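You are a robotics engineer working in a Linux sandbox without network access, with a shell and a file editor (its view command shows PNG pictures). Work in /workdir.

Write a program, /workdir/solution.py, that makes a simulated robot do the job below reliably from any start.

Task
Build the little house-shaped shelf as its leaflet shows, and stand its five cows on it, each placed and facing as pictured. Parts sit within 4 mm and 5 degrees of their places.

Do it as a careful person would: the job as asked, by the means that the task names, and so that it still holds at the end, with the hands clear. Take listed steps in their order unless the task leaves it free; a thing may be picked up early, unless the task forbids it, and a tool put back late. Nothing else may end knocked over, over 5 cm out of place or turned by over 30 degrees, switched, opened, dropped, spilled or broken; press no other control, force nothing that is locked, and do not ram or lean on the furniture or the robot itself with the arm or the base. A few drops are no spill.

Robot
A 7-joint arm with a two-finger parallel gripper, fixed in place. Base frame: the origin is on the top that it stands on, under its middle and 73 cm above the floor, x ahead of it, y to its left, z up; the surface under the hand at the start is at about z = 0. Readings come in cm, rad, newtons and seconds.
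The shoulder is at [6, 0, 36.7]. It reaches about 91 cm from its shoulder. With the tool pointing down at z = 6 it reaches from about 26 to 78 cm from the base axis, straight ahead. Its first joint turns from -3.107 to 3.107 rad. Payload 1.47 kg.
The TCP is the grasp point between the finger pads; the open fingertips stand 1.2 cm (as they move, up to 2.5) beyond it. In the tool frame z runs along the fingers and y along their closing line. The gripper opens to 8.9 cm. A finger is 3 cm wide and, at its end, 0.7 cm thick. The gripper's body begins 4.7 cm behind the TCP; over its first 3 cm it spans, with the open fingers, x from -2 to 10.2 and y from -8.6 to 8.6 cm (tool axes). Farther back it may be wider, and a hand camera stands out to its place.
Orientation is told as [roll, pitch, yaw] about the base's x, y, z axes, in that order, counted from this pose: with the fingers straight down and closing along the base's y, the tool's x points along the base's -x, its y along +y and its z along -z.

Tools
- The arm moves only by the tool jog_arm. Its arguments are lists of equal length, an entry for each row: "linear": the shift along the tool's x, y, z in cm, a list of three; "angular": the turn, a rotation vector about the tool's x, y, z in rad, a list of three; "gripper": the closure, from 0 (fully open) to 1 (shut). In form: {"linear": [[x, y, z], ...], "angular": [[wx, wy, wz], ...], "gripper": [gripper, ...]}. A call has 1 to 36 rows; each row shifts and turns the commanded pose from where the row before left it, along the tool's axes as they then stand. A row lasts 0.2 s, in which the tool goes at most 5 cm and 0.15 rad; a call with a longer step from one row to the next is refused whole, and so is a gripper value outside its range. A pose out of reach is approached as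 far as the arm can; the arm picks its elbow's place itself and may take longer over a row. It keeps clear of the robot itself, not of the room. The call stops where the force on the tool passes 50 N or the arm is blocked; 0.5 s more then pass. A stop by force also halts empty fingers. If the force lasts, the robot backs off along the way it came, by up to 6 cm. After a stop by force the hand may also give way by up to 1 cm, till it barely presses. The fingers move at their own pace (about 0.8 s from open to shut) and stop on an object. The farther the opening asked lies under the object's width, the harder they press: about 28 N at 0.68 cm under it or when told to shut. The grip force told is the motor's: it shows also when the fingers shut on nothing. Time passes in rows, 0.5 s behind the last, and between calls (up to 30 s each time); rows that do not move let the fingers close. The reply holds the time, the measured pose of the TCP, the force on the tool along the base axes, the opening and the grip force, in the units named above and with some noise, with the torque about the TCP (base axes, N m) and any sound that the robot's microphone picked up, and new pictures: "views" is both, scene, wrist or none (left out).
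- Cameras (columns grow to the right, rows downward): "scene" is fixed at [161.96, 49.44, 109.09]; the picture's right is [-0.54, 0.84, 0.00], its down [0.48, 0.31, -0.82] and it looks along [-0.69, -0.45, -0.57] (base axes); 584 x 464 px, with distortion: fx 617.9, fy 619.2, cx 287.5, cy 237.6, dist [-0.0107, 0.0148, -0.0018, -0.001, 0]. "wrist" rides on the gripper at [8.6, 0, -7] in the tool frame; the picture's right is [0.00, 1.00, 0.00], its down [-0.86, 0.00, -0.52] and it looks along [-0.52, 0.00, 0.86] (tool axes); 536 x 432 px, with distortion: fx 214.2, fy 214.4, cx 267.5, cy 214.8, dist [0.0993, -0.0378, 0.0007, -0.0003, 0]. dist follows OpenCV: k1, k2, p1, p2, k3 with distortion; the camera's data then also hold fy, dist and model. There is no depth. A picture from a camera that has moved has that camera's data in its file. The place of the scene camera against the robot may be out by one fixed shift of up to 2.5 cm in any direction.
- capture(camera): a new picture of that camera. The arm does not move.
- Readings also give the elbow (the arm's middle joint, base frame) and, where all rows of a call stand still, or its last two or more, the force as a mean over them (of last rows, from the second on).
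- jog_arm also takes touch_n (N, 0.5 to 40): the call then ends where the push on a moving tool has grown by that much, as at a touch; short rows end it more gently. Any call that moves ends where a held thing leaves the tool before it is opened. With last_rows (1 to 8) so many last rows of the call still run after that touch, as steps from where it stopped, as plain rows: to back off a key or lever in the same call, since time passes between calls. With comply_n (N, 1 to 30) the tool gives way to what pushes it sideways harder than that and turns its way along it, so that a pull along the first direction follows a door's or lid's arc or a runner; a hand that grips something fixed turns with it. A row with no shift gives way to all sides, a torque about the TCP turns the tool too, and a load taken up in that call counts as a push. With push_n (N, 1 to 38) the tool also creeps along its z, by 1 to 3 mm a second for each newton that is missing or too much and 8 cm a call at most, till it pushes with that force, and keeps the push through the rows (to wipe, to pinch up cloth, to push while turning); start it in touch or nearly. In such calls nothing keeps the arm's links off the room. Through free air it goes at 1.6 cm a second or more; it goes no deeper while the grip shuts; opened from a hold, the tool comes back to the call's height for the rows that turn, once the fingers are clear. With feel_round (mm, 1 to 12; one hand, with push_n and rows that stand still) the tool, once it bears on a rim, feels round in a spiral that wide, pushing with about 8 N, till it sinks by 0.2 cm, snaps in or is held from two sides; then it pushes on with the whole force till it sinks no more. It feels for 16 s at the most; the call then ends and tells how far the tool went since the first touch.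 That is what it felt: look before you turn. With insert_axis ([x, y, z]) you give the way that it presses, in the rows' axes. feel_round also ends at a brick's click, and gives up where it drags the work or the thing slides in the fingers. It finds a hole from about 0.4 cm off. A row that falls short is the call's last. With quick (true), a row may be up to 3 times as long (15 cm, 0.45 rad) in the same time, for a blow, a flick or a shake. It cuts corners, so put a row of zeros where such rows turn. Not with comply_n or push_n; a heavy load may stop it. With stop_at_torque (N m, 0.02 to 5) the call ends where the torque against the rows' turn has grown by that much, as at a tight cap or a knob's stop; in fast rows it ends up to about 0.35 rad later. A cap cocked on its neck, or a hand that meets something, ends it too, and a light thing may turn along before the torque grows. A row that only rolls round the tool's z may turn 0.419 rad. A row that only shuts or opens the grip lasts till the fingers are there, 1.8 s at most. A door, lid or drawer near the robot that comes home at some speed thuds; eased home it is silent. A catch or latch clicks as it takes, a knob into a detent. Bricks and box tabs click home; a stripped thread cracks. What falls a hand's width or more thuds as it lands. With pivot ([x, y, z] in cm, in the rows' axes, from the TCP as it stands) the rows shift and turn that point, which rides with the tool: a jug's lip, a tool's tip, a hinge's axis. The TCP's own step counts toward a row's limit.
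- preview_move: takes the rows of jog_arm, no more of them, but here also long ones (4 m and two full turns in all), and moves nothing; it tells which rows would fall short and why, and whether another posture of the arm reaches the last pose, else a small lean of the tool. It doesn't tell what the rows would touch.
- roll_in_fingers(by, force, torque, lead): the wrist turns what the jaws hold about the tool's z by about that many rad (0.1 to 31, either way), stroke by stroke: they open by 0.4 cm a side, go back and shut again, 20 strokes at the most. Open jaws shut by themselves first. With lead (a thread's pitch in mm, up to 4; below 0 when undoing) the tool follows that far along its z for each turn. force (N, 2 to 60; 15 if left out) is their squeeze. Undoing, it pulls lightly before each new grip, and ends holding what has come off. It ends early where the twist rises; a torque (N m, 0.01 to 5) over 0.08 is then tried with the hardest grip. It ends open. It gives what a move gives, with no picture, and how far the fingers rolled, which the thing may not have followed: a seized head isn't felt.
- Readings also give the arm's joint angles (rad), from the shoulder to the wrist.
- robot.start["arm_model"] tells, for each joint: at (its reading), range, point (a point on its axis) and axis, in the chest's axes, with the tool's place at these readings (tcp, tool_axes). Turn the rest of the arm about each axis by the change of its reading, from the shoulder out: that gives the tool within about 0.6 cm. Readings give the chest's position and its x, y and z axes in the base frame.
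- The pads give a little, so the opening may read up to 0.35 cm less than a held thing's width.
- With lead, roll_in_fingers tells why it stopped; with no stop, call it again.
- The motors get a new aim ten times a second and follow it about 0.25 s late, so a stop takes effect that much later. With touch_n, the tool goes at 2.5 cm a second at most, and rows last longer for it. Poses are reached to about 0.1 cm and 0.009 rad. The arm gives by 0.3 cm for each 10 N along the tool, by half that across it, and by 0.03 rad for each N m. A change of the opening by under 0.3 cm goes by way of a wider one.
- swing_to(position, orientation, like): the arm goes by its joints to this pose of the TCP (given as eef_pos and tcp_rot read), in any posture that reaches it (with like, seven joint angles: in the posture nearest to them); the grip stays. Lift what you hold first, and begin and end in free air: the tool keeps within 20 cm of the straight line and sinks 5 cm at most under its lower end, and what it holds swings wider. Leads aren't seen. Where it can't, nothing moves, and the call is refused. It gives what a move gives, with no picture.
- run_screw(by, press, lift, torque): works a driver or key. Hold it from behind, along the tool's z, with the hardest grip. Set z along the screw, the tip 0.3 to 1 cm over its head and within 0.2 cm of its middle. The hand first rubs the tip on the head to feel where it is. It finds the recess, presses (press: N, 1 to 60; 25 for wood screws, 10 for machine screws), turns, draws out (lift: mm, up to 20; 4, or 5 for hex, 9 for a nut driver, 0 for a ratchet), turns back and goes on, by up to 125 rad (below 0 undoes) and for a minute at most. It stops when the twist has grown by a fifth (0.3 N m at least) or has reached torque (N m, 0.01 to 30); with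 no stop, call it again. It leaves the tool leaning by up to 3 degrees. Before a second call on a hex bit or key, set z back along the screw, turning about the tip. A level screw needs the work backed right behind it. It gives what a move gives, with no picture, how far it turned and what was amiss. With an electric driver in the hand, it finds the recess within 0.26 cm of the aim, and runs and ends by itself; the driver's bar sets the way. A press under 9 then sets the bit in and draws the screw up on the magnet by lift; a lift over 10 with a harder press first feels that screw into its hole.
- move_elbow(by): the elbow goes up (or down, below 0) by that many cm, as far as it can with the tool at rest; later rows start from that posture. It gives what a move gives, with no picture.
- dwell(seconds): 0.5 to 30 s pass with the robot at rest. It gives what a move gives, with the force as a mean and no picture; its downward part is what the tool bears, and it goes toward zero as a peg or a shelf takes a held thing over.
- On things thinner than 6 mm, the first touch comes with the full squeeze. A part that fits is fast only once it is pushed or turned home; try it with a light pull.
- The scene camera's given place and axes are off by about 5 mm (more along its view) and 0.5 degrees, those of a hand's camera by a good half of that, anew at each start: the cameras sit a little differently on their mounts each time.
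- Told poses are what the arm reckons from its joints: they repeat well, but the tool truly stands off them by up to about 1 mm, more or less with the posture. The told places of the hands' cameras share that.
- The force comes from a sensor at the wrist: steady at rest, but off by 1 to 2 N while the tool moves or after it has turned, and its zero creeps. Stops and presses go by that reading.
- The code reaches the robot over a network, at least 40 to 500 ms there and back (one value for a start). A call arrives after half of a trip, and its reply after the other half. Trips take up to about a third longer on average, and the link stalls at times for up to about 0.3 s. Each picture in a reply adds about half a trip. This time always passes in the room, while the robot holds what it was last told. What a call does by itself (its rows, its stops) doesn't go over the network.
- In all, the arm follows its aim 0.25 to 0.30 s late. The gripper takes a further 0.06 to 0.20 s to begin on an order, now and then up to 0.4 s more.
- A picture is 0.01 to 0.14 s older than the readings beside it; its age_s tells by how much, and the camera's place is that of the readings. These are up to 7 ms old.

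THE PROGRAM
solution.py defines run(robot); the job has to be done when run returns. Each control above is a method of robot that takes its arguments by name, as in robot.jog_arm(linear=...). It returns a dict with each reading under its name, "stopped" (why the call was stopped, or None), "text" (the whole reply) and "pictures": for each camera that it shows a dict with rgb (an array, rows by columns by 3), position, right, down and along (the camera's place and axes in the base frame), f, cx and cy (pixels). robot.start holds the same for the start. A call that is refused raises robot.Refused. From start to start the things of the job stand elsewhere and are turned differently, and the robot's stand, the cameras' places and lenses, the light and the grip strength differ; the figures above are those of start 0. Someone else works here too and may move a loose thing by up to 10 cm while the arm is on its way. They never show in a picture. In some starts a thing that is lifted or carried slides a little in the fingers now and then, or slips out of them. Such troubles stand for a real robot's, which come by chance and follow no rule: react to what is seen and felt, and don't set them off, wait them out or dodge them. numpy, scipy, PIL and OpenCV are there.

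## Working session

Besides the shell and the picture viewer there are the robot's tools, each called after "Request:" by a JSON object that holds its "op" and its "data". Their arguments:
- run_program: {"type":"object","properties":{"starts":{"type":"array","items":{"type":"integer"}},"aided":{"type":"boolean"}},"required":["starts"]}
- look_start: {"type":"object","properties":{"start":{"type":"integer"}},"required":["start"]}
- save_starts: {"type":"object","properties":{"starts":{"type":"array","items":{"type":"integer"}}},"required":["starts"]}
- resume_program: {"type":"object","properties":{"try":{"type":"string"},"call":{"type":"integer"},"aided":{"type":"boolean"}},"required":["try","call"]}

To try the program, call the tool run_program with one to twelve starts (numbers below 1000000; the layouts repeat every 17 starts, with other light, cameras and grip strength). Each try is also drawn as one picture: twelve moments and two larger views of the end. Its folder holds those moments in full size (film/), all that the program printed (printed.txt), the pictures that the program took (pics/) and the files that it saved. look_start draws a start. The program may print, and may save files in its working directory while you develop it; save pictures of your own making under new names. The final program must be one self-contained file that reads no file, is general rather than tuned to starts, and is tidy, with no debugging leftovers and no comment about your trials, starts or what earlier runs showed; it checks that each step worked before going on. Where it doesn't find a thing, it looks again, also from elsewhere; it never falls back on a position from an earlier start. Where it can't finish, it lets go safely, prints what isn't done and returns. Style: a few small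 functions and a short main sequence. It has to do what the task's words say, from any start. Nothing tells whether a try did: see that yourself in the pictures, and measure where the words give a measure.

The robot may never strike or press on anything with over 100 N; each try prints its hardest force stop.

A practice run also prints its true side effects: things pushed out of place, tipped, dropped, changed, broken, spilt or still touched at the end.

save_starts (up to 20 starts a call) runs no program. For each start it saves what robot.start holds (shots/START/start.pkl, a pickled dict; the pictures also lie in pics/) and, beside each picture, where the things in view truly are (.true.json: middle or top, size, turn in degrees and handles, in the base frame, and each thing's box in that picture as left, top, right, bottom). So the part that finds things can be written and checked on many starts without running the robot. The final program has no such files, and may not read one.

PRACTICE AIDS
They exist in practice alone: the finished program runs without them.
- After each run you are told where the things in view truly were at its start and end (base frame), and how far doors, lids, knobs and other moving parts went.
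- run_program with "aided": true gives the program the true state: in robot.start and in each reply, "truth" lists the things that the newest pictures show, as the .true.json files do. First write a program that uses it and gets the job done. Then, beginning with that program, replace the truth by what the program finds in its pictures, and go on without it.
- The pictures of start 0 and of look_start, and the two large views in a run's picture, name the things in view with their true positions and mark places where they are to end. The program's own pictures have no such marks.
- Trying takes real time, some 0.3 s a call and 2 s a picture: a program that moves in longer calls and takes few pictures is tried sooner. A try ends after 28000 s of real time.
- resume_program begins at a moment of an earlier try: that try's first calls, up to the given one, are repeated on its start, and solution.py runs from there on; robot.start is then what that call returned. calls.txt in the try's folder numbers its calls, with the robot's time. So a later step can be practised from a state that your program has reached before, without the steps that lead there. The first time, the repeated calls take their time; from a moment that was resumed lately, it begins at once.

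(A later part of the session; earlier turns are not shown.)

View /workdir/v/a.png

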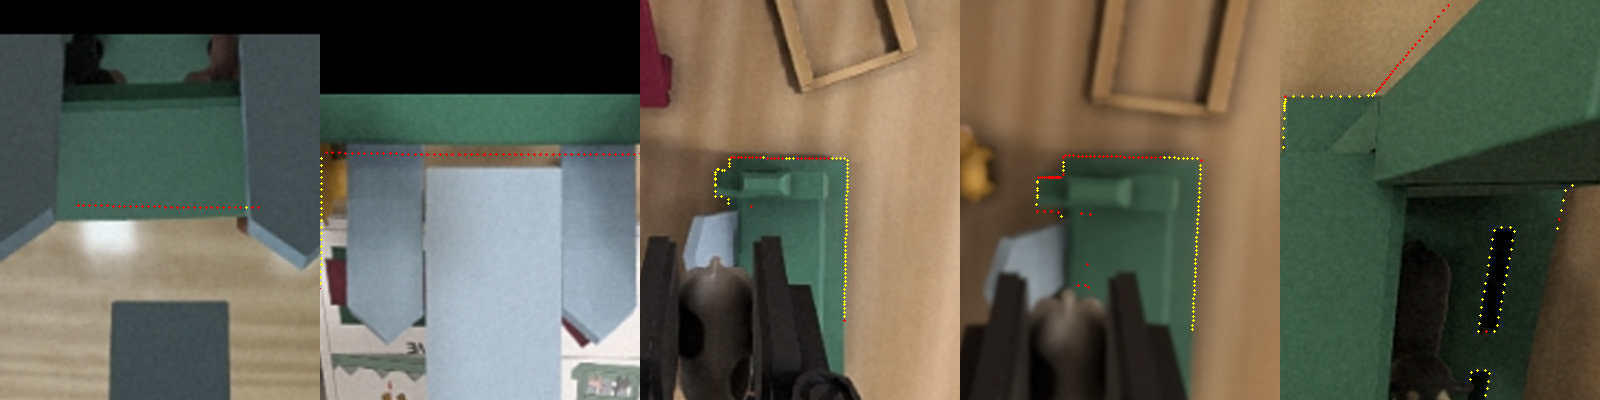

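```bash
cd /workdir; wc -l src/*.py; cat src/a_geom.py src/b_arm.py
```

```text
  283 src/a_geom.py
  110 src/b_arm.py
  230 src/c_vis.py
  324 src/d_bench.py
  189 src/d_plan.py
  372 src/e_skill.py
 1508 total
"""Builds the house-shaped cow shelf in the order of its leaflet.

Parts are found by fitting their shapes to the hand camera's pictures. Lengths are in cm and
poses are 4 x 4 matrices. In the plinth's frame x is to the right, y to the back and z up.
"""
from collections import Counter, namedtuple
from contextlib import suppress
from functools import cache, cached_property
from itertools import compress, islice, product

import cv2
import numpy as np
from numpy.linalg import inv, norm
from scipy.ndimage import gaussian_filter, map_coordinates, maximum_filter1d
from scipy.optimize import least_squares
from scipy.spatial import ConvexHull, cKDTree
from scipy.spatial.transform import Rotation


class Setback(Exception):
    """A step did not go as planned."""


class Mishap(Setback):
    """A part slipped or was moved; the same plan may work the next time."""


# ---------------------------------------------------------------- geometry

def pose(x=0, y=0, z=0, yaw=0, pitch=0, roll=0):
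    return screw([x, y, z, *Rotation.from_euler("ZYX", [yaw, pitch, roll], degrees=True).as_rotvec()])


def screw(six):
    """The pose made of a shift and a rotation vector."""
    result = np.eye(4)
    result[:3, 3], result[:3, :3] = six[:3], Rotation.from_rotvec(six[3:6]).as_matrix()
    return result


def offset(a, b):
    """The shift and the rotation vector that lead from pose a to pose b, in a's axes."""
    step = inv(a) @ b
    return step[..., :3, 3], Rotation.from_matrix(step[..., :3, :3]).as_rotvec()


def near(a, b, cm, degrees):
    shift, turn = offset(a, b)
    return norm(shift) < cm and norm(turn) < np.radians(degrees)


def up(height, place):
    return pose(z=height) @ place


def apply(poses, points):
    return np.asarray(points) @ poses[..., :3, :3].swapaxes(-1, -2) + poses[..., None, :3, 3]


def box(xs, ys, zs):
    return list(product(xs, ys, zs))


def both(value):
    return -value, value


def prism(half_width, *profile):
    return [(x, y, z) for x, z in profile for y in both(half_width)]


def capsule(*spheres):
    rays = np.array([ray for ray in product(range(-2, 3), repeat=3) if 2 in np.abs(ray)])
    return np.vstack([middle + radius * rays / norm(rays, axis=1)[:, None] for *middle, radius in spheres])


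def mirrored(solids, signs):
    return solids + [np.multiply(solid, signs) for solid in solids]


def skin(solids, spacing):
    """Points all over the surface of some convex solids."""
    points = []
    for hull in map(ConvexHull, solids):
        for corners in hull.points[hull.simplices]:
            n = int(norm(np.ptp(corners, axis=0)) / spacing) + 1
            i, j = np.triu_indices(n + 1)
            points.append(np.c_[i, j - i, n - j] @ corners / n)
    points = np.vstack([*solids, *points])
    return points[np.unique(np.round(points / spacing), axis=0, return_index=True)[1]]


# ---------------------------------------------------------------- the hand and the kit

DOWN = pose(pitch=180)
OVER = pose(roll=180)
HAND_CAMERA = 8.6, 0, -7
ROBOT_STAND = [box(both(14), both(10.5), (3, 10)), box(both(14), (10.5, 24), (9, 10)), box((-13, -8), (17.5, 22.5), (99, 100))]
FOREARM = skin([capsule((0, 0.3, 0, 3.9), (0, -6, 0, 3.9), (0, -6, -8, 3.9), (0, 0, -24, 4.5))], 0.8)


def fingertip(opening):
    """How far the fingers reach beyond the TCP."""
    return np.sqrt(5.7 ** 2 - (opening / 2 - 0.83) ** 2) - 3.2


def hand_solids(opening):
    y, z = opening / 2, fingertip(opening)
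    finger = [box(both(1.55), (y, y + 0.7), (z - 4.2, z - 0.2)) + box(both(1.35), (y, y + 0.7), [z]),
              box(both(0.8), (y, y + 1.5), (z - 4.7, z - 1.05)),
              box(both(1.45), (y + 0.65, y + 1.6), (z - 5.3, z - 4.2)) + box(both(1.9), (0.8, 1.8), [-7.9]),
              box(both(1), [y + 1.8], [z - 4.6]) + box(both(1), (1, 5.3), [-10])
              + box(both(1), [5.55 + 0.76 * y], (-3.55 - 0.76 * y, -4.5 - 0.76 * y))]
    body = [box(both(2.2), both(3.8), [-4.7]) + box(both(3.75), both(4), [-15.5]),
            box(both(4), both(4), (-24, -15.5)), box((-5.6, -3), both(2), (-12.4, -8.65))]
    camera = [prism(1.25, (8, -8.2), (10.2, -7), (11.3, -8.9), (9.2, -10.2)),
              prism(0.5, (3.3, -12.6), (8.4, -9.1), (9, -9.9), (3.9, -13.4))]
    return mirrored(finger, (1, -1, 1)) + body + camera


@cache
def hand_skin(opening):
    return skin(hand_solids(opening), 0.5)


@cache
def hand_faces(opening):
    return [ConvexHull(solid).equations for solid in hand_solids(opening)]


def room(tool, opening, points):
    """How far the hand stays from some points."""
    points = apply(inv(tool), points).T
    return min((faces[:, :3] @ points + faces[:, 3:]).max(axis=0).min() for faces in hand_faces(opening))


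class Grasp:
    """The tool's pose in a part's frame, the part's width between the pads, and how doubtful the hold is."""

    def __init__(self, tool, width, doubt):
        self.tool, self.width, self.doubt = tool, width, doubt


def grasps(width, spots, leans, rolls=(0,), frame=np.eye(4), turns=(0, 180), doubt=0):
    """Ways to pinch a part along the frame's y, the best first.

    The pads' lowest corner lies at a spot (x, z). The hand leans toward +x and rolls toward -y.
    At turn 0 the camera is on the side of -x.
    """
    return [Grasp(frame @ pose(roll=roll) @ pose(x, 0, z, pitch=lean) @ pose(-1.55 * np.sign(lean), 0, fingertip(width), turn) @ DOWN,
                  width, doubt + abs(roll) / 50) for turn, (x, z), lean, roll in product(turns, spots, leans, rolls)]


def board_grasps(xs, end, width, thickness, faces=(np.eye(4),)):
    """Ways to shift a board, however it lies: across a face at these xs, from an end, or by a long edge."""
    spots, result = [(x, 0.1 - thickness / 2) for x in xs], []
    for face in faces:
        result += grasps(width, spots, (0, 30, -30, 55, -55), frame=face)
        result += grasps(width, [(x, thickness / 2 - 0.35) for x in xs], (0, 15, -15), frame=face, doubt=0.5)
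        for roll in (10, 20, 32):
            result += grasps(width, [(x, 0.25 - thickness / 2 - width * roll / 120) for x in xs], (0, 25, -25), both(roll), face)
    for sign in (1, -1):
        result += grasps(width, [(0.9, -1.6), (-0.9, -1.6)], (15, -15), frame=pose(sign * end, pitch=sign * 90), doubt=0.3)
        result += grasps(thickness, [(0, -2.4)], [0], frame=pose(sign * end, pitch=sign * 90) @ pose(yaw=90), doubt=0.3)
        result += grasps(thickness, [(x, -1.4) for x in xs], (0, 30, -30), frame=pose(0, sign * width / 2, roll=-sign * 90))
    return result


class Kind:
    """A sort of part: its shape, how it may rest, the grasps to mount it and those to shift it."""

    def __init__(self, name, colours, solids, rests, firm=(), rough=(), cuts=()):
        self.name, self.colours, self.solids, self.rests = name, colours, solids, rests
        self.is_cow = name.endswith("cow")
        self.firm, self.rough, self.cuts = firm, rough, cuts

    @cached_property
    def skin(self):
        return skin(self.solids, 0.25)

    @cached_property
    def probes(self):
        return np.random.default_rng(0).choice(self.skin, 120, replace=False)

    @cached_property
    def faces(self):
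        return [ConvexHull(solid).equations for solid in self.solids]

    @cached_property
    def grasps(self):
        """The firm grasps, and the rough ones in which nothing but the pads meets the part."""
        return self.firm + [grasp for grasp in self.rough if room(grasp.tool, grasp.width + 1, self.skin[::2]) > 0.1
                            and room(grasp.tool, grasp.width - 0.8, self.skin[::2]) < -0.1]


def cow(colour, *patches):
    head = 1.39, 0, 1.39, 0.89
    legs = [capsule((hoof, 0.56, -1.95, 0.47), (hip, 0.43, -0.57, 0.6)) for hoof, hip in ((-1.64, -1.75), (0.89, 0.58))]
    solids = [capsule((-1.52, 0, -0.08, 1.03), (0.48, 0, -0.06, 0.96)), capsule((0.5, 0, 0.1, 0.7), head),
              capsule(head, (2.15, 0, 1.03, 0.54)), capsule(*[(1.4, y, 1.82, 0.15) for y in both(1.23)])]
    nose_to_rump = [Grasp(pose(0.1, 0, 0.47, pitch=-13) @ pose(yaw=90 + skew, pitch=angle)
                          @ pose(side * (1.55 - depth), 0, fingertip(5.3) - depth, turn) @ DOWN, 5.3, 0.6 + abs(skew) / 50)
                    for skew, depth, angles in ((0, 0.72, range(-180, 180, 5)), (23, 0.95, both(55)), (-23, 0.95, both(55)))
                    for angle, side, turn in product(angles, (1, -1), (0, 180))]
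    return Kind(colour + " cow", dict.fromkeys(("pink", *patches), 0.15) | {colour: 1}, solids + mirrored(legs, (1, -1, 1)),
                [pose(z=2.39)] + [pose(z=z, pitch=pitch, roll=sign * roll) for z, pitch, roll in ((1.2, -3, 86), (1.5, -17, 128)) for sign in (1, -1)],
                grasps(2, [(-0.6, -2)], [0]) + grasps(2, [(-0.45, -2)], [18]) + grasps(2, [(-0.65, -1.4), (-0.6, -1.25)], [27]) + grasps(2, [(-0.8, -1.2)], [32]),
                grasps(2, [(-1.8, -1.9)], (-20, -40))
                + [grasp for spot, leans in (((-0.6, -1.3), (0, 24)), ((-1.2, -1.1), [36]), ((-1.9, -1.3), (-10, -25, -40)))
                   for grasp in grasps(2, [spot], leans, (12, -12, 20, -20), doubt=0.2)] + nose_to_rump
                + grasps(2, [(-0.8, -0.5), (-1.6, 0.6)], (0, -20, 20), (0, 15, -15, 28, -28), OVER, doubt=0.4)
                + [grasp for roll in both(90) for grasp in grasps(3.4, [(-1.4, -1)], (0, 30, -30), frame=pose(z=-0.72, roll=roll), doubt=0.5)])


PLINTH = Kind("plinth", {"green": 1}, [box(both(11), both(4.7), (0, 2.2))], [pose()],
              cuts=[box((x - 0.54, x + 0.54), (-2.54, 1.54), [2.2]) for x in both(8.8)]
              + [box((x - 1.84, x + 1.84), (2.61, 3.29), [2.2]) for x in (-5.2, 0, 5.2)])
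SIDE = Kind("side board", {"green": 1},
            [box((-7.2, 6.6), both(2.8), (-0.7, 0.1)), box((-7.2, -0.85), both(2.8), both(0.7)),
             box((0.23, 6.6), both(2.8), both(0.7)),
             box((-8.68, -7.2), both(2), both(0.5)) + box([-8.8], both(1.88), both(0.38)),
             box((6.6, 8.5), both(1.1), both(0.5)) + box([8.8], both(0.8), both(0.2))],
            [pose(z=z, roll=roll) for roll in (0, 180) for z in (0.7, 1.7)],
            [grasp for frame in (pose(), OVER)
             for grasp in grasps(5.6, [(2, -0.62), (5.3, -0.62)], (45, 55, 35, 25), frame=frame, turns=[0])],
            board_grasps((-3, 2.5, -6, 5.5), 6.6, 5.6, 1.4, (pose(), OVER))
            + grasps(4, [(-9, -0.4)], [0], doubt=0.3) + grasps(2.2, [(8.4, -0.45)], [0], doubt=0.3),
            cuts=[box((-0.85, 0.23), both(2.8), [0.7])])
SLAT = Kind("slat", {"slat": 1, "black": 0.1, "white": 0.1}, [box((-8.8, 7.2), both(1.8), both(0.3)) + box([8.8], [0], both(0.3))],
            [pose(z=0.3), pose(z=1.3)],
            grasps(3.6, [(1.8, -0.7), (5.7, -0.7)], (45, 35, 55, 66), turns=[0])
            + grasps(3.6, [(1.8, -0.33), (5.7, -0.33)], (45, 35, 55), turns=[0], doubt=0.6),
            board_grasps((-0.5, 4, -4.5, -8), 8.5, 3.6, 0.6))
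SHELF = Kind("shelf board", {"green": 1},
             [box(both(8.65), both(2.55), both(0.5)) + box(both(8.4), both(2.82), both(0.35))], [pose(z=0.5)],
             grasps(5.6, [(0, -0.4)], (0, 12, -12, 25, -25)),
             board_grasps((0, 4, -4, 7, -7), 8.6, 5.6, 1))
TOP = Kind("top board", {"green": 1}, [box(both(10.4), both(2.8), both(0.5))], [pose(z=0.5)],
           grasps(5.6, [(2.6, -0.45), (-2.6, -0.45)], (42, -42)) + grasps(5.6, [(9, -0.4), (-9, -0.4)], [0]),
           board_grasps((0, 4, -4, 8, -8), 10.4, 5.6, 1),
           cuts=[box((x - 0.57, x + 0.57), both(1.16), [0.5]) for x in both(8.8)])
ROOF = Kind("roof", {"roof": 1},
            mirrored([prism(2.8, (0, 11.2), (0, 10), (11.5, 0.25), (12.1, 0.95)), box((7.5, 10.4), both(2.8), (0, 1.2))], (-1, 1, 1)),
            [pose(), pose(0, 5.6, 2.8, roll=90), pose(-4, 0, 8.55, pitch=139.7)],
            grasps(5.6, [(0, 8.2)], (0, 20, -20, 40, -40)),
            grasps(5.6, [(6, 3.5), (-6, 3.5)], (0, 30, -30))
            + [grasp for x, slope in ((4.5, -139.7), (-4.5, -40.3))
               for grasp in grasps(0.92, [(0, -0.2)], (45, 55, 35), frame=pose(x, 0, 6.8, pitch=slope, roll=-90))]
            + [grasp for pitch in (60, -60, 100, -100) for grasp in grasps(5.6, [(0, -2.6)], (0, 20, -20), frame=pose(z=10.6, pitch=pitch), doubt=0.3)])
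BLACK, WHITE = cow("black", "white", "slat"), cow("white", "black", "slat")
PINK, BROWN, YELLOW = cow("pink", "brown"), cow("brown", "white"), cow("yellow")
LEAFLET = Kind("leaflet", {"white": 1, "slat": 0.5}, [prism(21, (-9.65, 0), (3.85, 26.5), (4, 26.4), (-9.4, 0))], [pose()])
WALL = [box((12, 16), both(60), (59, 60))]

Fit = namedtuple("Fit", "lead_in axes depth caught aim stride tries room")
Step = namedtuple("Step", "kind homes fit")


def step(kind, fit, x, y, z, yaws, pitch=0):
    """A part's place on the plinth, in each of the turns that look alike."""
    return Step(kind, [pose(x, y, z, yaw, pitch) for yaw in yaws], fit)


# How a part goes in: from the lead-in point, against the z of the axes, and so deep. It is caught in its
# opening when only so much is left. The tries at the opening spread from the aim by the stride along x and y.
# Room is what the hand needs around it.
MORTISE = Fit((0, 0, 4.5), pose(), 1.6, 0.8, (0, 0), (0.12, 0.07), 16, 0.25)
SLOT = Fit((0, 1, 3), pose(), 1.6, 0.8, (0, 0), (0.03, 0.05), 16, 0.1)
GROOVES = Fit((0, 0, 8), pose(roll=90), 5.6, 4.8, (0, 0.06), (0.07, 0.1), 8, 1)
TENONS = Fit((0, 0, 3.5), pose(), 2.2, 1.3, (0, 0), (0.15, 0.15), 7, 0.1)
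TENON_ENDS = Fit((0, 0, 2.5), pose(), 1.2, 0.45, (0, 0), (0.15, 0.15), 8, 0.25)
STANDING = Fit((0, 0, 1.5), pose(), 0, 2, (0, 0), (0, 0), 0, 0.27)

STEPS = [step(SIDE, MORTISE, -8.8, -0.5, 9.4, [180], -90), step(SIDE, MORTISE, 8.8, -0.5, 9.4, [0], -90),
         step(BLACK, STANDING, -4, -0.5, 4.59, [0]), step(PINK, STANDING, 4, -0.5, 4.59, [180]),
         step(SHELF, GROOVES, 0, -0.5, 9.1, [0, 180]),
         *[step(SLAT, SLOT, x, 2.95, 9.4, [90, -90], -90) for x in (-5.2, 5.2, 0)],
         step(BROWN, STANDING, -4, -0.5, 11.95, [0]), step(WHITE, STANDING, 4, -0.5, 11.95, [180]),
         step(TOP, TENONS, 0, -0.5, 16.5, [0, 180]),
         step(YELLOW, STANDING, 0, -0.5, 19.39, [0]),
         step(ROOF, TENON_ENDS, 0, -0.5, 17, [0, 180])]


# ---------------------------------------------------------------- the arm

class Arm:
    """The robot's kinematics and its plain moves."""

    def __init__(self, robot):
        self.robot, self.reply, self.closure, self.held_width = robot, robot.start, 0.0, None
        self.model = {key: np.array(robot.start["arm_model"][key], float) for key in ("at", "range", "axis", "point")}
        self.model["axis"] /= norm(self.model["axis"], axis=1)[:, None]
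        self.model["point"] += robot.start["chest position"]
        self.first = self.aim = self.tool

    @property
    def tool(self):
        return pose(*self.reply["eef_pos"], *np.degrees(self.reply["tcp_rot"])[::-1]) @ DOWN

    @property
    def joints(self):
        return np.array(self.reply["joint angles"])

    @property
    def opening(self):
        return round(self.reply["width"], 1)

    def forward(self, postures):
        """The tool's poses, and the joints' axes and places, for some postures."""
        moved, axes, points = np.tile(np.eye(4), (len(postures), 1, 1)), [], []
        for axis, point, angles in zip(self.model["axis"], self.model["point"], (postures - self.model["at"]).T):
            axes.append(moved[:, :3, :3] @ axis)
            points.append(apply(moved, [point])[:, 0])
            moved[:, :3, :3] = moved[:, :3, :3] @ Rotation.from_rotvec(np.outer(angles, axis)).as_matrix()
            moved[:, :3, 3] = points[-1] - moved[:, :3, :3] @ point
        return moved @ self.first, np.stack(axes, 1), np.stack(points, 1)

    def wrists(self, postures):
        """The forearm's poses for some postures."""
        _, axes, points = self.forward(postures)
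        return np.stack([np.cross(axes[:, 5], axes[:, 4]), axes[:, 5], axes[:, 4], points[:, 5]], axis=2)

    def solve(self, goals, seed=None):
        """Postures for some poses of the tool, near the seed or elbow-up, and which of them get there with ease."""
        goals = np.array(goals)
        low, high = self.model["range"].T + [[0.1], [-0.1]]
        low[1:4], high[2:4] = (-0.9, -1.15, 0.55), (1.15, 2.9)
        postures, keenness = np.tile([0, 0.3, 0, 1.6, 0, 1.2, 0], (len(goals), 1)), np.array([1, 1, 0.4, 1, 0.7, 1, 1])
        wrist = apply(goals, [(0, 0, -24)])[:, 0] - self.model["point"][0]
        postures[:, 0] = np.arctan2(wrist[:, 1], wrist[:, 0])
        if seed is not None:
            postures[:] = seed
        for turn in range(48 if seed is None else 24):
            tools, axes, points = self.forward(postures)
            miss = np.c_[(goals - tools)[:, :3, 3] / 30, Rotation.from_matrix((goals @ inv(tools))[:, :3, :3]).as_rotvec()]
            if seed is None and turn in (0, 1, 2, 18):
                postures[:, 6] = (postures[:, 6] + (miss[:, 3:] * axes[:, 6]).sum(axis=1) + np.pi) % (2 * np.pi) - np.pi
                continue
            ease = np.where((postures == low) | (postures == high), 0.05, keenness)
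            slopes = np.dstack([np.cross(axes, tools[:, None, :3, 3] - points) / 30, axes]) * ease[..., None]
            change = (slopes @ np.linalg.solve(slopes.swapaxes(1, 2) @ slopes + 0.002 * np.eye(6), miss[..., None]))[..., 0] * ease
            postures += change / np.maximum(1, abs(change).max(axis=1) / 0.3)[:, None]
            bounded = 6 if seed is None and turn < 18 else 7
            postures[:, :bounded] = np.clip(postures, low, high)[:, :bounded]
        return postures, abs(miss).max(axis=1) < 0.003

    def note(self, reply, aim):
        self.reply = reply
        self.aim = self.tool if reply["stopped"] or "out of reach" in reply["text"] else aim
        if self.held_width and ("left the tool" in (reply["stopped"] or "") or abs(self.opening - self.held_width) > 0.5):
            self.held_width = None
            raise Mishap("the part slipped out of the fingers")

    def rows(self, poses, **options):
        """Goes through the poses, one a row. Returns why it stopped early, or None."""
        for first in range(0, len(poses), 36):
            batch = np.array([self.aim, *poses[first:first + 36]])
            shifts, turns = offset(batch[:-1], batch[1:])
            self.note(self.robot.jog_arm(linear=shifts.tolist(), angular=turns.tolist(),
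                                         gripper=[self.closure] * len(shifts), **options), batch[-1])
            if self.reply["stopped"] or not near(self.aim, batch[-1], 1, 3):
                break
        return self.reply["stopped"]

    def swing(self, start, end):
        """Goes by the joints from one posture to another, in stages that keep it on that path."""
        stages = np.linspace(start, end, int(abs(end - start).max() / 1.2) + 2)
        for before, posture in zip(stages, stages[1:]):
            path = self.forward(np.linspace(before, posture, 30))[0]
            angles = Rotation.from_matrix((path[-1] @ inv(DOWN))[:3, :3]).as_euler("xyz")
            try:
                self.note(self.robot.swing_to(position=path[-1, :3, 3].tolist(), orientation=angles.tolist(), like=posture.tolist()), path[-1])
            except self.robot.Refused:
                self.rows(path)
            if self.reply["stopped"]:
                raise Setback(self.reply["stopped"])

    def go(self, goal, pace=0.7, **options):
        """Goes straight to the goal through what should be free air. In longer rows the tool may stray from the line."""
        if not near(self.aim, goal, 0.01, 0.05) and self.line(goal, pace, **options) or not near(self.aim, goal, 1.2, 4):
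            raise Setback(self.reply["stopped"] or "the arm falls short")

    def line(self, goal, pace, **options):
        """Goes straight to the goal at pace cm a row. Returns why it stopped early, or None."""
        six = np.r_[offset(self.aim, goal)]
        n = int(max(norm(six[:3]) / pace, norm(six[3:]) / 0.05)) + 1
        return self.rows([self.aim @ screw(six * (i + 1) / n) for i in range(n)], **options)

    def open(self, width):
        self.closure, self.held_width = float(np.clip(1 - width / 8.88, 0, 1)), None
        self.rows([self.aim] * 4)
```

```bash
cd /workdir; cat src/c_vis.py
```

```text
# ---------------------------------------------------------------- seeing

# Log red/green, log green/blue and log brightness, each less that of the table's wood.
PALETTE = [("wood", 0, 0, 0), ("wood", 0.06, 0.09, -0.6), ("green", -0.55, -0.07, -0.2), ("green", -0.42, -0.03, -1.2),
           ("slat", -0.29, -0.35, 0), ("slat", -0.26, -0.24, -0.55),
           ("roof", 0.65, -0.48, -1.2), ("black", -0.08, -0.15, -1), ("black", -0.15, -0.26, -0.7),
           ("white", -0.15, -0.23, 0.3), ("white", -0.1, -0.15, -0.1), ("pink", 0.11, -0.23, 0),
           ("brown", 0.23, 0.03, -0.55), ("brown", 0.19, 0.1, -0.95), ("yellow", 0.06, 0.42, 0), ("blue", -0.45, -1, -1)]
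COLOUR_SCALE = np.array([[8, 12, 0], [21, -14, 0], [0, 0, 2.5]])
FAR = 200


def sample(image, pixels):
    """The image's values at fractional pixels; 0 outside."""
    at = np.float32(pixels).reshape(-1, pixels.shape[-2], 2)
    return cv2.remap(image, at, None, cv2.INTER_LINEAR).reshape(pixels.shape[:-1] + image.shape[2:])


class View:
    """A picture whose pixels are labelled by colour. The array mount corrects the camera's told place."""

    def __init__(self, picture, mount):
        self.picture, self.mount, self.told = picture, mount, np.eye(4)
        self.told[:3] = np.transpose([picture[key] for key in ("right", "down", "along", "position")])
        self.rgb = cv2.GaussianBlur(np.float32(picture["rgb"]), (0, 0), 0.7)
        tone = np.log(self.rgb + 4) @ np.float32([[1, 0, 0], [-1, 1, 1], [0, -1, 0]])
        woody = ((tone > (0.1, 0.15, 3.8)) & (tone < (0.55, 0.7, 6))).all(axis=2)
        wood = np.median(tone[woody], axis=0) if woody.any() else np.array([0.22, 0.3, 4.9])
        green = (abs(tone - wood - (-0.55, -0.07, -0.2)) < (0.15, 0.15, 0.5)).all(axis=2)
        if green.sum() > 500:
            wood[:2] = 0.4 * wood[:2] + 0.6 * (np.median(tone[green], axis=0)[:2] + (0.57, 0.07))
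        self.label = cKDTree([COLOUR_SCALE @ entry[1:] for entry in PALETTE]).query((tone - wood) @ COLOUR_SCALE.T)[1]
        self.robot = np.zeros(self.label.shape, bool)

    def local(self, points):
        return apply(inv(self.told @ screw(self.mount)), points)

    def project(self, points):
        x, y, z = np.moveaxis(self.local(points), -1, 0)
        z = np.maximum(z, np.hypot(x, y) / 1.7)
        x, y, (k1, k2, p1, p2, _) = x / z, y / z, self.picture["dist"]
        r = x * x + y * y
        gain = 1 + k1 * r + k2 * r * r + 2 * p1 * y + 2 * p2 * x
        return np.stack([(x * gain + p2 * r) * self.picture["f"] + self.picture["cx"],
                         (y * gain + p1 * r) * self.picture["fy"] + self.picture["cy"]], axis=-1)

    def coloured(self, colours):
        return np.float32([colours.get(entry[0], 0) for entry in PALETTE])[self.label]

    def silhouette(self, solids, place, rim=0):
        mask = np.zeros(self.label.shape, np.uint8)
        for solid in solids:
            corners = apply(place, solid)
            if len(corners) < 20:
                corners = np.linspace(corners[:, None], corners, 5).reshape(-1, 3)
            corners = corners[self.local(corners)[:, 2] > 0.5]
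            if len(corners):
                cv2.fillConvexPoly(mask, cv2.convexHull(np.int32(self.project(corners) * 16)), 1, shift=4)
        return cv2.dilate(mask, None, iterations=rim) > 0

    @cached_property
    def rays(self):
        lens = np.array([[self.picture["f"], 0, self.picture["cx"]], [0, self.picture["fy"], self.picture["cy"]], [0, 0, 1]])
        pixels = np.float32(np.dstack(np.indices(self.label.shape)[::-1]))
        rays = cv2.undistortPoints(pixels.reshape(-1, 1, 2), lens, np.array(self.picture["dist"], float))
        return np.dstack([rays.reshape(pixels.shape), np.ones(self.label.shape)])

    def depths(self, kind, place):
        """How far ahead a part is at each pixel."""
        depths = np.full(self.label.shape, FAR, np.float32)
        for solid, faces in zip(kind.solids, kind.faces):
            mask, faces = self.silhouette([solid], place, 1), faces @ inv(place) @ self.told @ screw(self.mount)
            depths[mask] = np.minimum(depths[mask], (faces[:, 3] / np.maximum(-self.rays[mask] @ faces[:, :3].T, 0.01)).max(axis=1))
        return depths

    def tally(self, kind, points, limit):
        """For each point: how much it shows of a part's colour, and whether it is in sight."""
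        pixels = self.project(points)
        seen = sample(limit, pixels) > np.maximum(self.local(points)[..., 2] - 0.3, 1)
        return np.array([sample(self.coloured(kind.colours), pixels) * seen, seen])

    def outline(self, solids, place):
        """Points on the outline of some solids, in their frame, and the outward normals in the picture."""
        points, ahead = [], []
        for solid in solids:
            rays = self.local(apply(place, solid))
            ring = np.array(solid)[cv2.convexHull(np.float32(rays[:, :2] / np.maximum(rays[:, 2:], 0.1)), returnPoints=False)[:, 0]]
            ring = np.vstack([ring, ring[:1]])
            way = np.r_[0, np.cumsum(norm(np.diff(ring, axis=0), axis=1))]
            for into, lead in ((points, 0), (ahead, 0.01)):
                into.extend(np.transpose([np.interp(np.arange(0.15, way[-1] - 0.02, 0.3) + lead, way, axis) for axis in ring.T]))
        pixels = self.project(apply(place, points))
        normals = (self.project(apply(place, ahead)) - pixels)[:, ::-1] * (1, -1)
        normals /= norm(normals, axis=1)[:, None] + 1e-9
        outer = sample(np.float32(self.silhouette(solids, place)), pixels + 2 * normals) < 0.3
        return np.array(points)[outer], normals[outer]

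    def edges(self, kind, place, limit, span, close):
        """Points of a part's outline and cuts that are in plain view, with the edges found within span pixels of them."""
        rings = [self.outline(solids, place) for solids in [kind.solids] + [[cut] for cut in kind.cuts]
                 if solids is kind.solids or (inv(place) @ self.told)[2, 3] > 4]
        points, normals = map(np.vstack, zip(*rings))
        on_cut = np.arange(len(points)) >= len(rings[0][0])
        across = self.project(apply(place, points))[:, None] + np.arange(-span - 2, span + 2.1, 0.25)[:, None] * normals[:, None]
        clear = sample(limit, across) > np.maximum(self.local(apply(place, points))[:, 2:] - 0.6, 1)
        seen = clear[:, 4 * span:-4 * span].all(axis=1)
        own, rgb = sample(np.float32(self.coloured(kind.colours) > 0), across) * clear, sample(self.rgb, across)
        rise, inner, outer = rgb[:, 4:] - rgb[:, :-4], own[:, :-16], own[:, 16:]
        slope = np.where(on_cut[:, None], rise[..., 1], norm(rise, axis=2))
        slope, crest = slope[:, 6:-6], (slope == maximum_filter1d(slope, 7))[:, 6:-6]
        appeal = slope * crest * np.where(on_cut[:, None], outer * close, np.maximum(inner - outer > 0.4, 0.4 * inner * close))
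        peak = appeal.argmax(axis=1)[:, None]
        weight = np.maximum(slope - 0.7 * np.take_along_axis(slope, peak, 1), 1e-9) * (abs(np.arange(slope.shape[1]) - peak) < 5)
        found = (weight[..., None] * across[:, 8:-8]).sum(axis=1) / weight.sum(axis=1)[:, None]
        found[appeal.max(axis=1) < 2] = np.nan
        return Edges(points[seen], normals[seen], found[seen], on_cut[seen], seen.mean())


Edges = namedtuple("Edges", "points normals found on_cut in_view")
Match = namedtuple("Match", "place quality in_view cuts")
RESTING, SEATED, FREE = (3, 3, 0.03, 0.001, 0.001, 0.5), (0.3, 0.3, 0.1, 0.02, 0.02, 0.1), (1, 1, 1, 0.3, 0.3, 0.3)


def refine(kind, guess, sights, play=RESTING, axes=None, spans=(6, 4, 2, 2), calibrate=False):
    """Fits a part's edges to some sights: pairs of a view and how far it sees at each pixel.

    play is how far the part may plausibly be off along and about the given axes.
    """
    axes, mount = pose(*guess[:3, 3]) if axes is None else axes, sights[0][0].mount
    scale = np.r_[play, [0.3] * 3, [0.01] * 3][:12 if calibrate else 6]
    state = np.r_[np.zeros(6), mount][:len(scale)] / scale

    def misses(state):
        if calibrate:
            mount[:] = (state * scale)[6:]
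        place = axes @ screw(state * scale) @ inv(axes) @ guess
        return place, np.concatenate([((view.project(apply(place, some.points)) - some.found) * some.normals).sum(axis=1)
                                      for (view, _), some in zip(sights, edges)])

    def residuals(state):
        place, miss = misses(state)
        miss = np.nan_to_num(miss) / (0.25 * span)
        return np.r_[np.sign(miss) * np.sqrt(np.log1p(miss ** 2)) * 0.4, state]

    place, vague = guess, kind.is_cow and min(view.local([guess[:3, 3]])[0, 2] for view, _ in sights) < 25
    for span in spans:
        edges = [view.edges(kind, place, limit, span + vague, span < 4) for view, limit in sights]
        state = least_squares(residuals, state, method="lm", xtol=1e-4, ftol=1e-4).x
        place, miss = misses(state)
    met, on_cut = abs(miss) < 1.3 + 0.8 * vague, np.concatenate([some.on_cut for some in edges])
    coloured, seen = sum(view.tally(kind, apply(place, kind.probes), limit).sum(axis=1) for view, limit in sights)
    quality = agreement(np.vstack([some.normals for some in edges])[~on_cut], met[~on_cut])
    return Match(place, quality * min(1, 2 * coloured / (seen + 1)), max(some.in_view for some in edges),
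                 (met[on_cut] - 0.25).sum() / (on_cut.sum() + 5))


def agreement(normals, met):
    """The share of the outline that met an edge, with most weight on the direction in which it is least."""
    share, slack = met.sum() / (len(met) + 3), 6 * np.eye(2)
    return np.linalg.eigvals(inv(normals.T @ normals + slack) @ (normals[met].T @ normals[met] + share * slack)).real.min()


def colour_share(kind, points, sights):
    """For each point, the share of the sights in which it has the part's colour."""
    coloured, seen = sum(view.tally(kind, points, limit) for view, limit in sights)
    return (coloured + 0.06) / (seen + 0.3)


def resting_guesses(kind, rest, sights, middle, radius):
    """The poses on the table around a point that best explain where the part's colour is in the pictures."""
    body = apply(rest, kind.skin)
    cell = max(0.5, abs(body).max() / 22)
    size = int(radius / cell) + 30
    ground = np.moveaxis(np.mgrid[-size:size, -size:size] * cell, 0, -1) + middle[:2]
    cells = np.array([np.dstack([ground, np.full(ground.shape[:2], z)]) for z in np.arange(0, body[:, 2].max() + cell, cell)])
    share = colour_share(kind, cells, sights)
    i, j = np.nonzero((share.max(axis=0) > 0.5) & (norm(ground - middle[:2], axis=2) < radius))
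    probes = np.random.default_rng(0).uniform(-28, 28, (20000, 2))
    gap, nearest = cKDTree(body[:, :2] / cell).query(probes, distance_upper_bound=3)

    def mean_share(chosen, yaw):
        x, y, z = np.int32(np.round(apply(pose(yaw=yaw), np.c_[probes[chosen], body[nearest[chosen], 2] / cell][:100]))).T
        return share[z, i[:, None] + x, j[:, None] + y].mean(axis=1)

    yaws, spots = np.arange(0, 360, 5), ground[i, j]
    score = np.array([mean_share(gap < 0.3, yaw) * (1 - mean_share(abs(gap - 2) < 0.8, yaw)) ** 2 for yaw in yaws])
    for _ in range(6 if len(spots) else 0):
        turn, spot = np.unravel_index(score.argmax(), score.shape)
        yield pose(*spots[spot], 0, yaws[turn]) @ rest
        score[np.ix_(np.cos(np.radians(yaws - yaws[turn])) > 0.6, norm(spots - spots[spot], axis=1) < 6 * cell)] = 0


def free_guesses(kind, sights, middle, radius):
    """Poses at any height and tilt in which the part fills the space that has its colour, found by random climbing."""
    random, cell, size = np.random.default_rng(0), 0.4, norm(kind.probes, axis=1).mean()
    corner, n = np.r_[middle[:2] - radius - 2 * size, -2 * cell], int((2 * radius + 4 * size) / cell)
    share = colour_share(kind, np.moveaxis(np.mgrid[:n, :n, :72], 0, -1) * cell + corner, sights) ** 3
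    share[..., :2] = 0
    fields = [gaussian_filter(share, blur) - 0.7 * gaussian_filter(share, 6) for blur in (2, 0.7)]
    odds = np.maximum(fields[0], 1e-3).ravel() ** 3
    shifts = np.transpose(np.unravel_index(random.choice(odds.size, 400, p=odds / odds.sum()), share.shape)) * cell
    turns, body = Rotation.random(400, random).as_matrix(), kind.probes - kind.probes.mean(axis=0)
    for field, strides in zip(fields, (np.linspace(0.4 * size, 0.4, 50), np.linspace(0.5, 0.1, 70))):
        scores = np.full(400, -1.0)
        for stride in strides:
            new_shifts = shifts + random.normal(0, stride / 2, (400, 3))
            new_turns = turns @ Rotation.from_rotvec(random.normal(0, stride / 2, (400, 3)) / (body.var(axis=0).sum() - body.var(axis=0)) ** 0.5).as_matrix()
            new_scores = map_coordinates(field, (new_turns @ body.T + new_shifts[..., None]).swapaxes(0, 1) / cell, order=1).mean(axis=1)
            better = new_scores > scores
            shifts[better], turns[better], scores[better] = new_shifts[better], new_turns[better], new_scores[better]
    for _ in range(10):
        i = scores.argmax()
        yield screw([*shifts[i] + corner, *Rotation.from_matrix(turns[i]).as_rotvec()]) @ pose(*-kind.probes.mean(axis=0))
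        scores[(norm(shifts - shifts[i], axis=1) < 2) & (norm(turns - turns[i], axis=(1, 2)) < 0.8)] = -1


def merit(match):
    return match.quality * min(1, 1.5 * match.in_view) + 0.4 * match.cuts


def best(matches):
    return max(matches, default=Match(None, 0, 0, 0), key=merit)


def search(kind, sights, middle, radius, fallen=False):
    """Matches for a part that rests on the table within radius of a point."""
    return [refine(kind, guess, sights) for rest in kind.rests[:1 if kind.is_cow and not fallen else None]
            for guess in resting_guesses(kind, rest, sights, middle, radius)]
```

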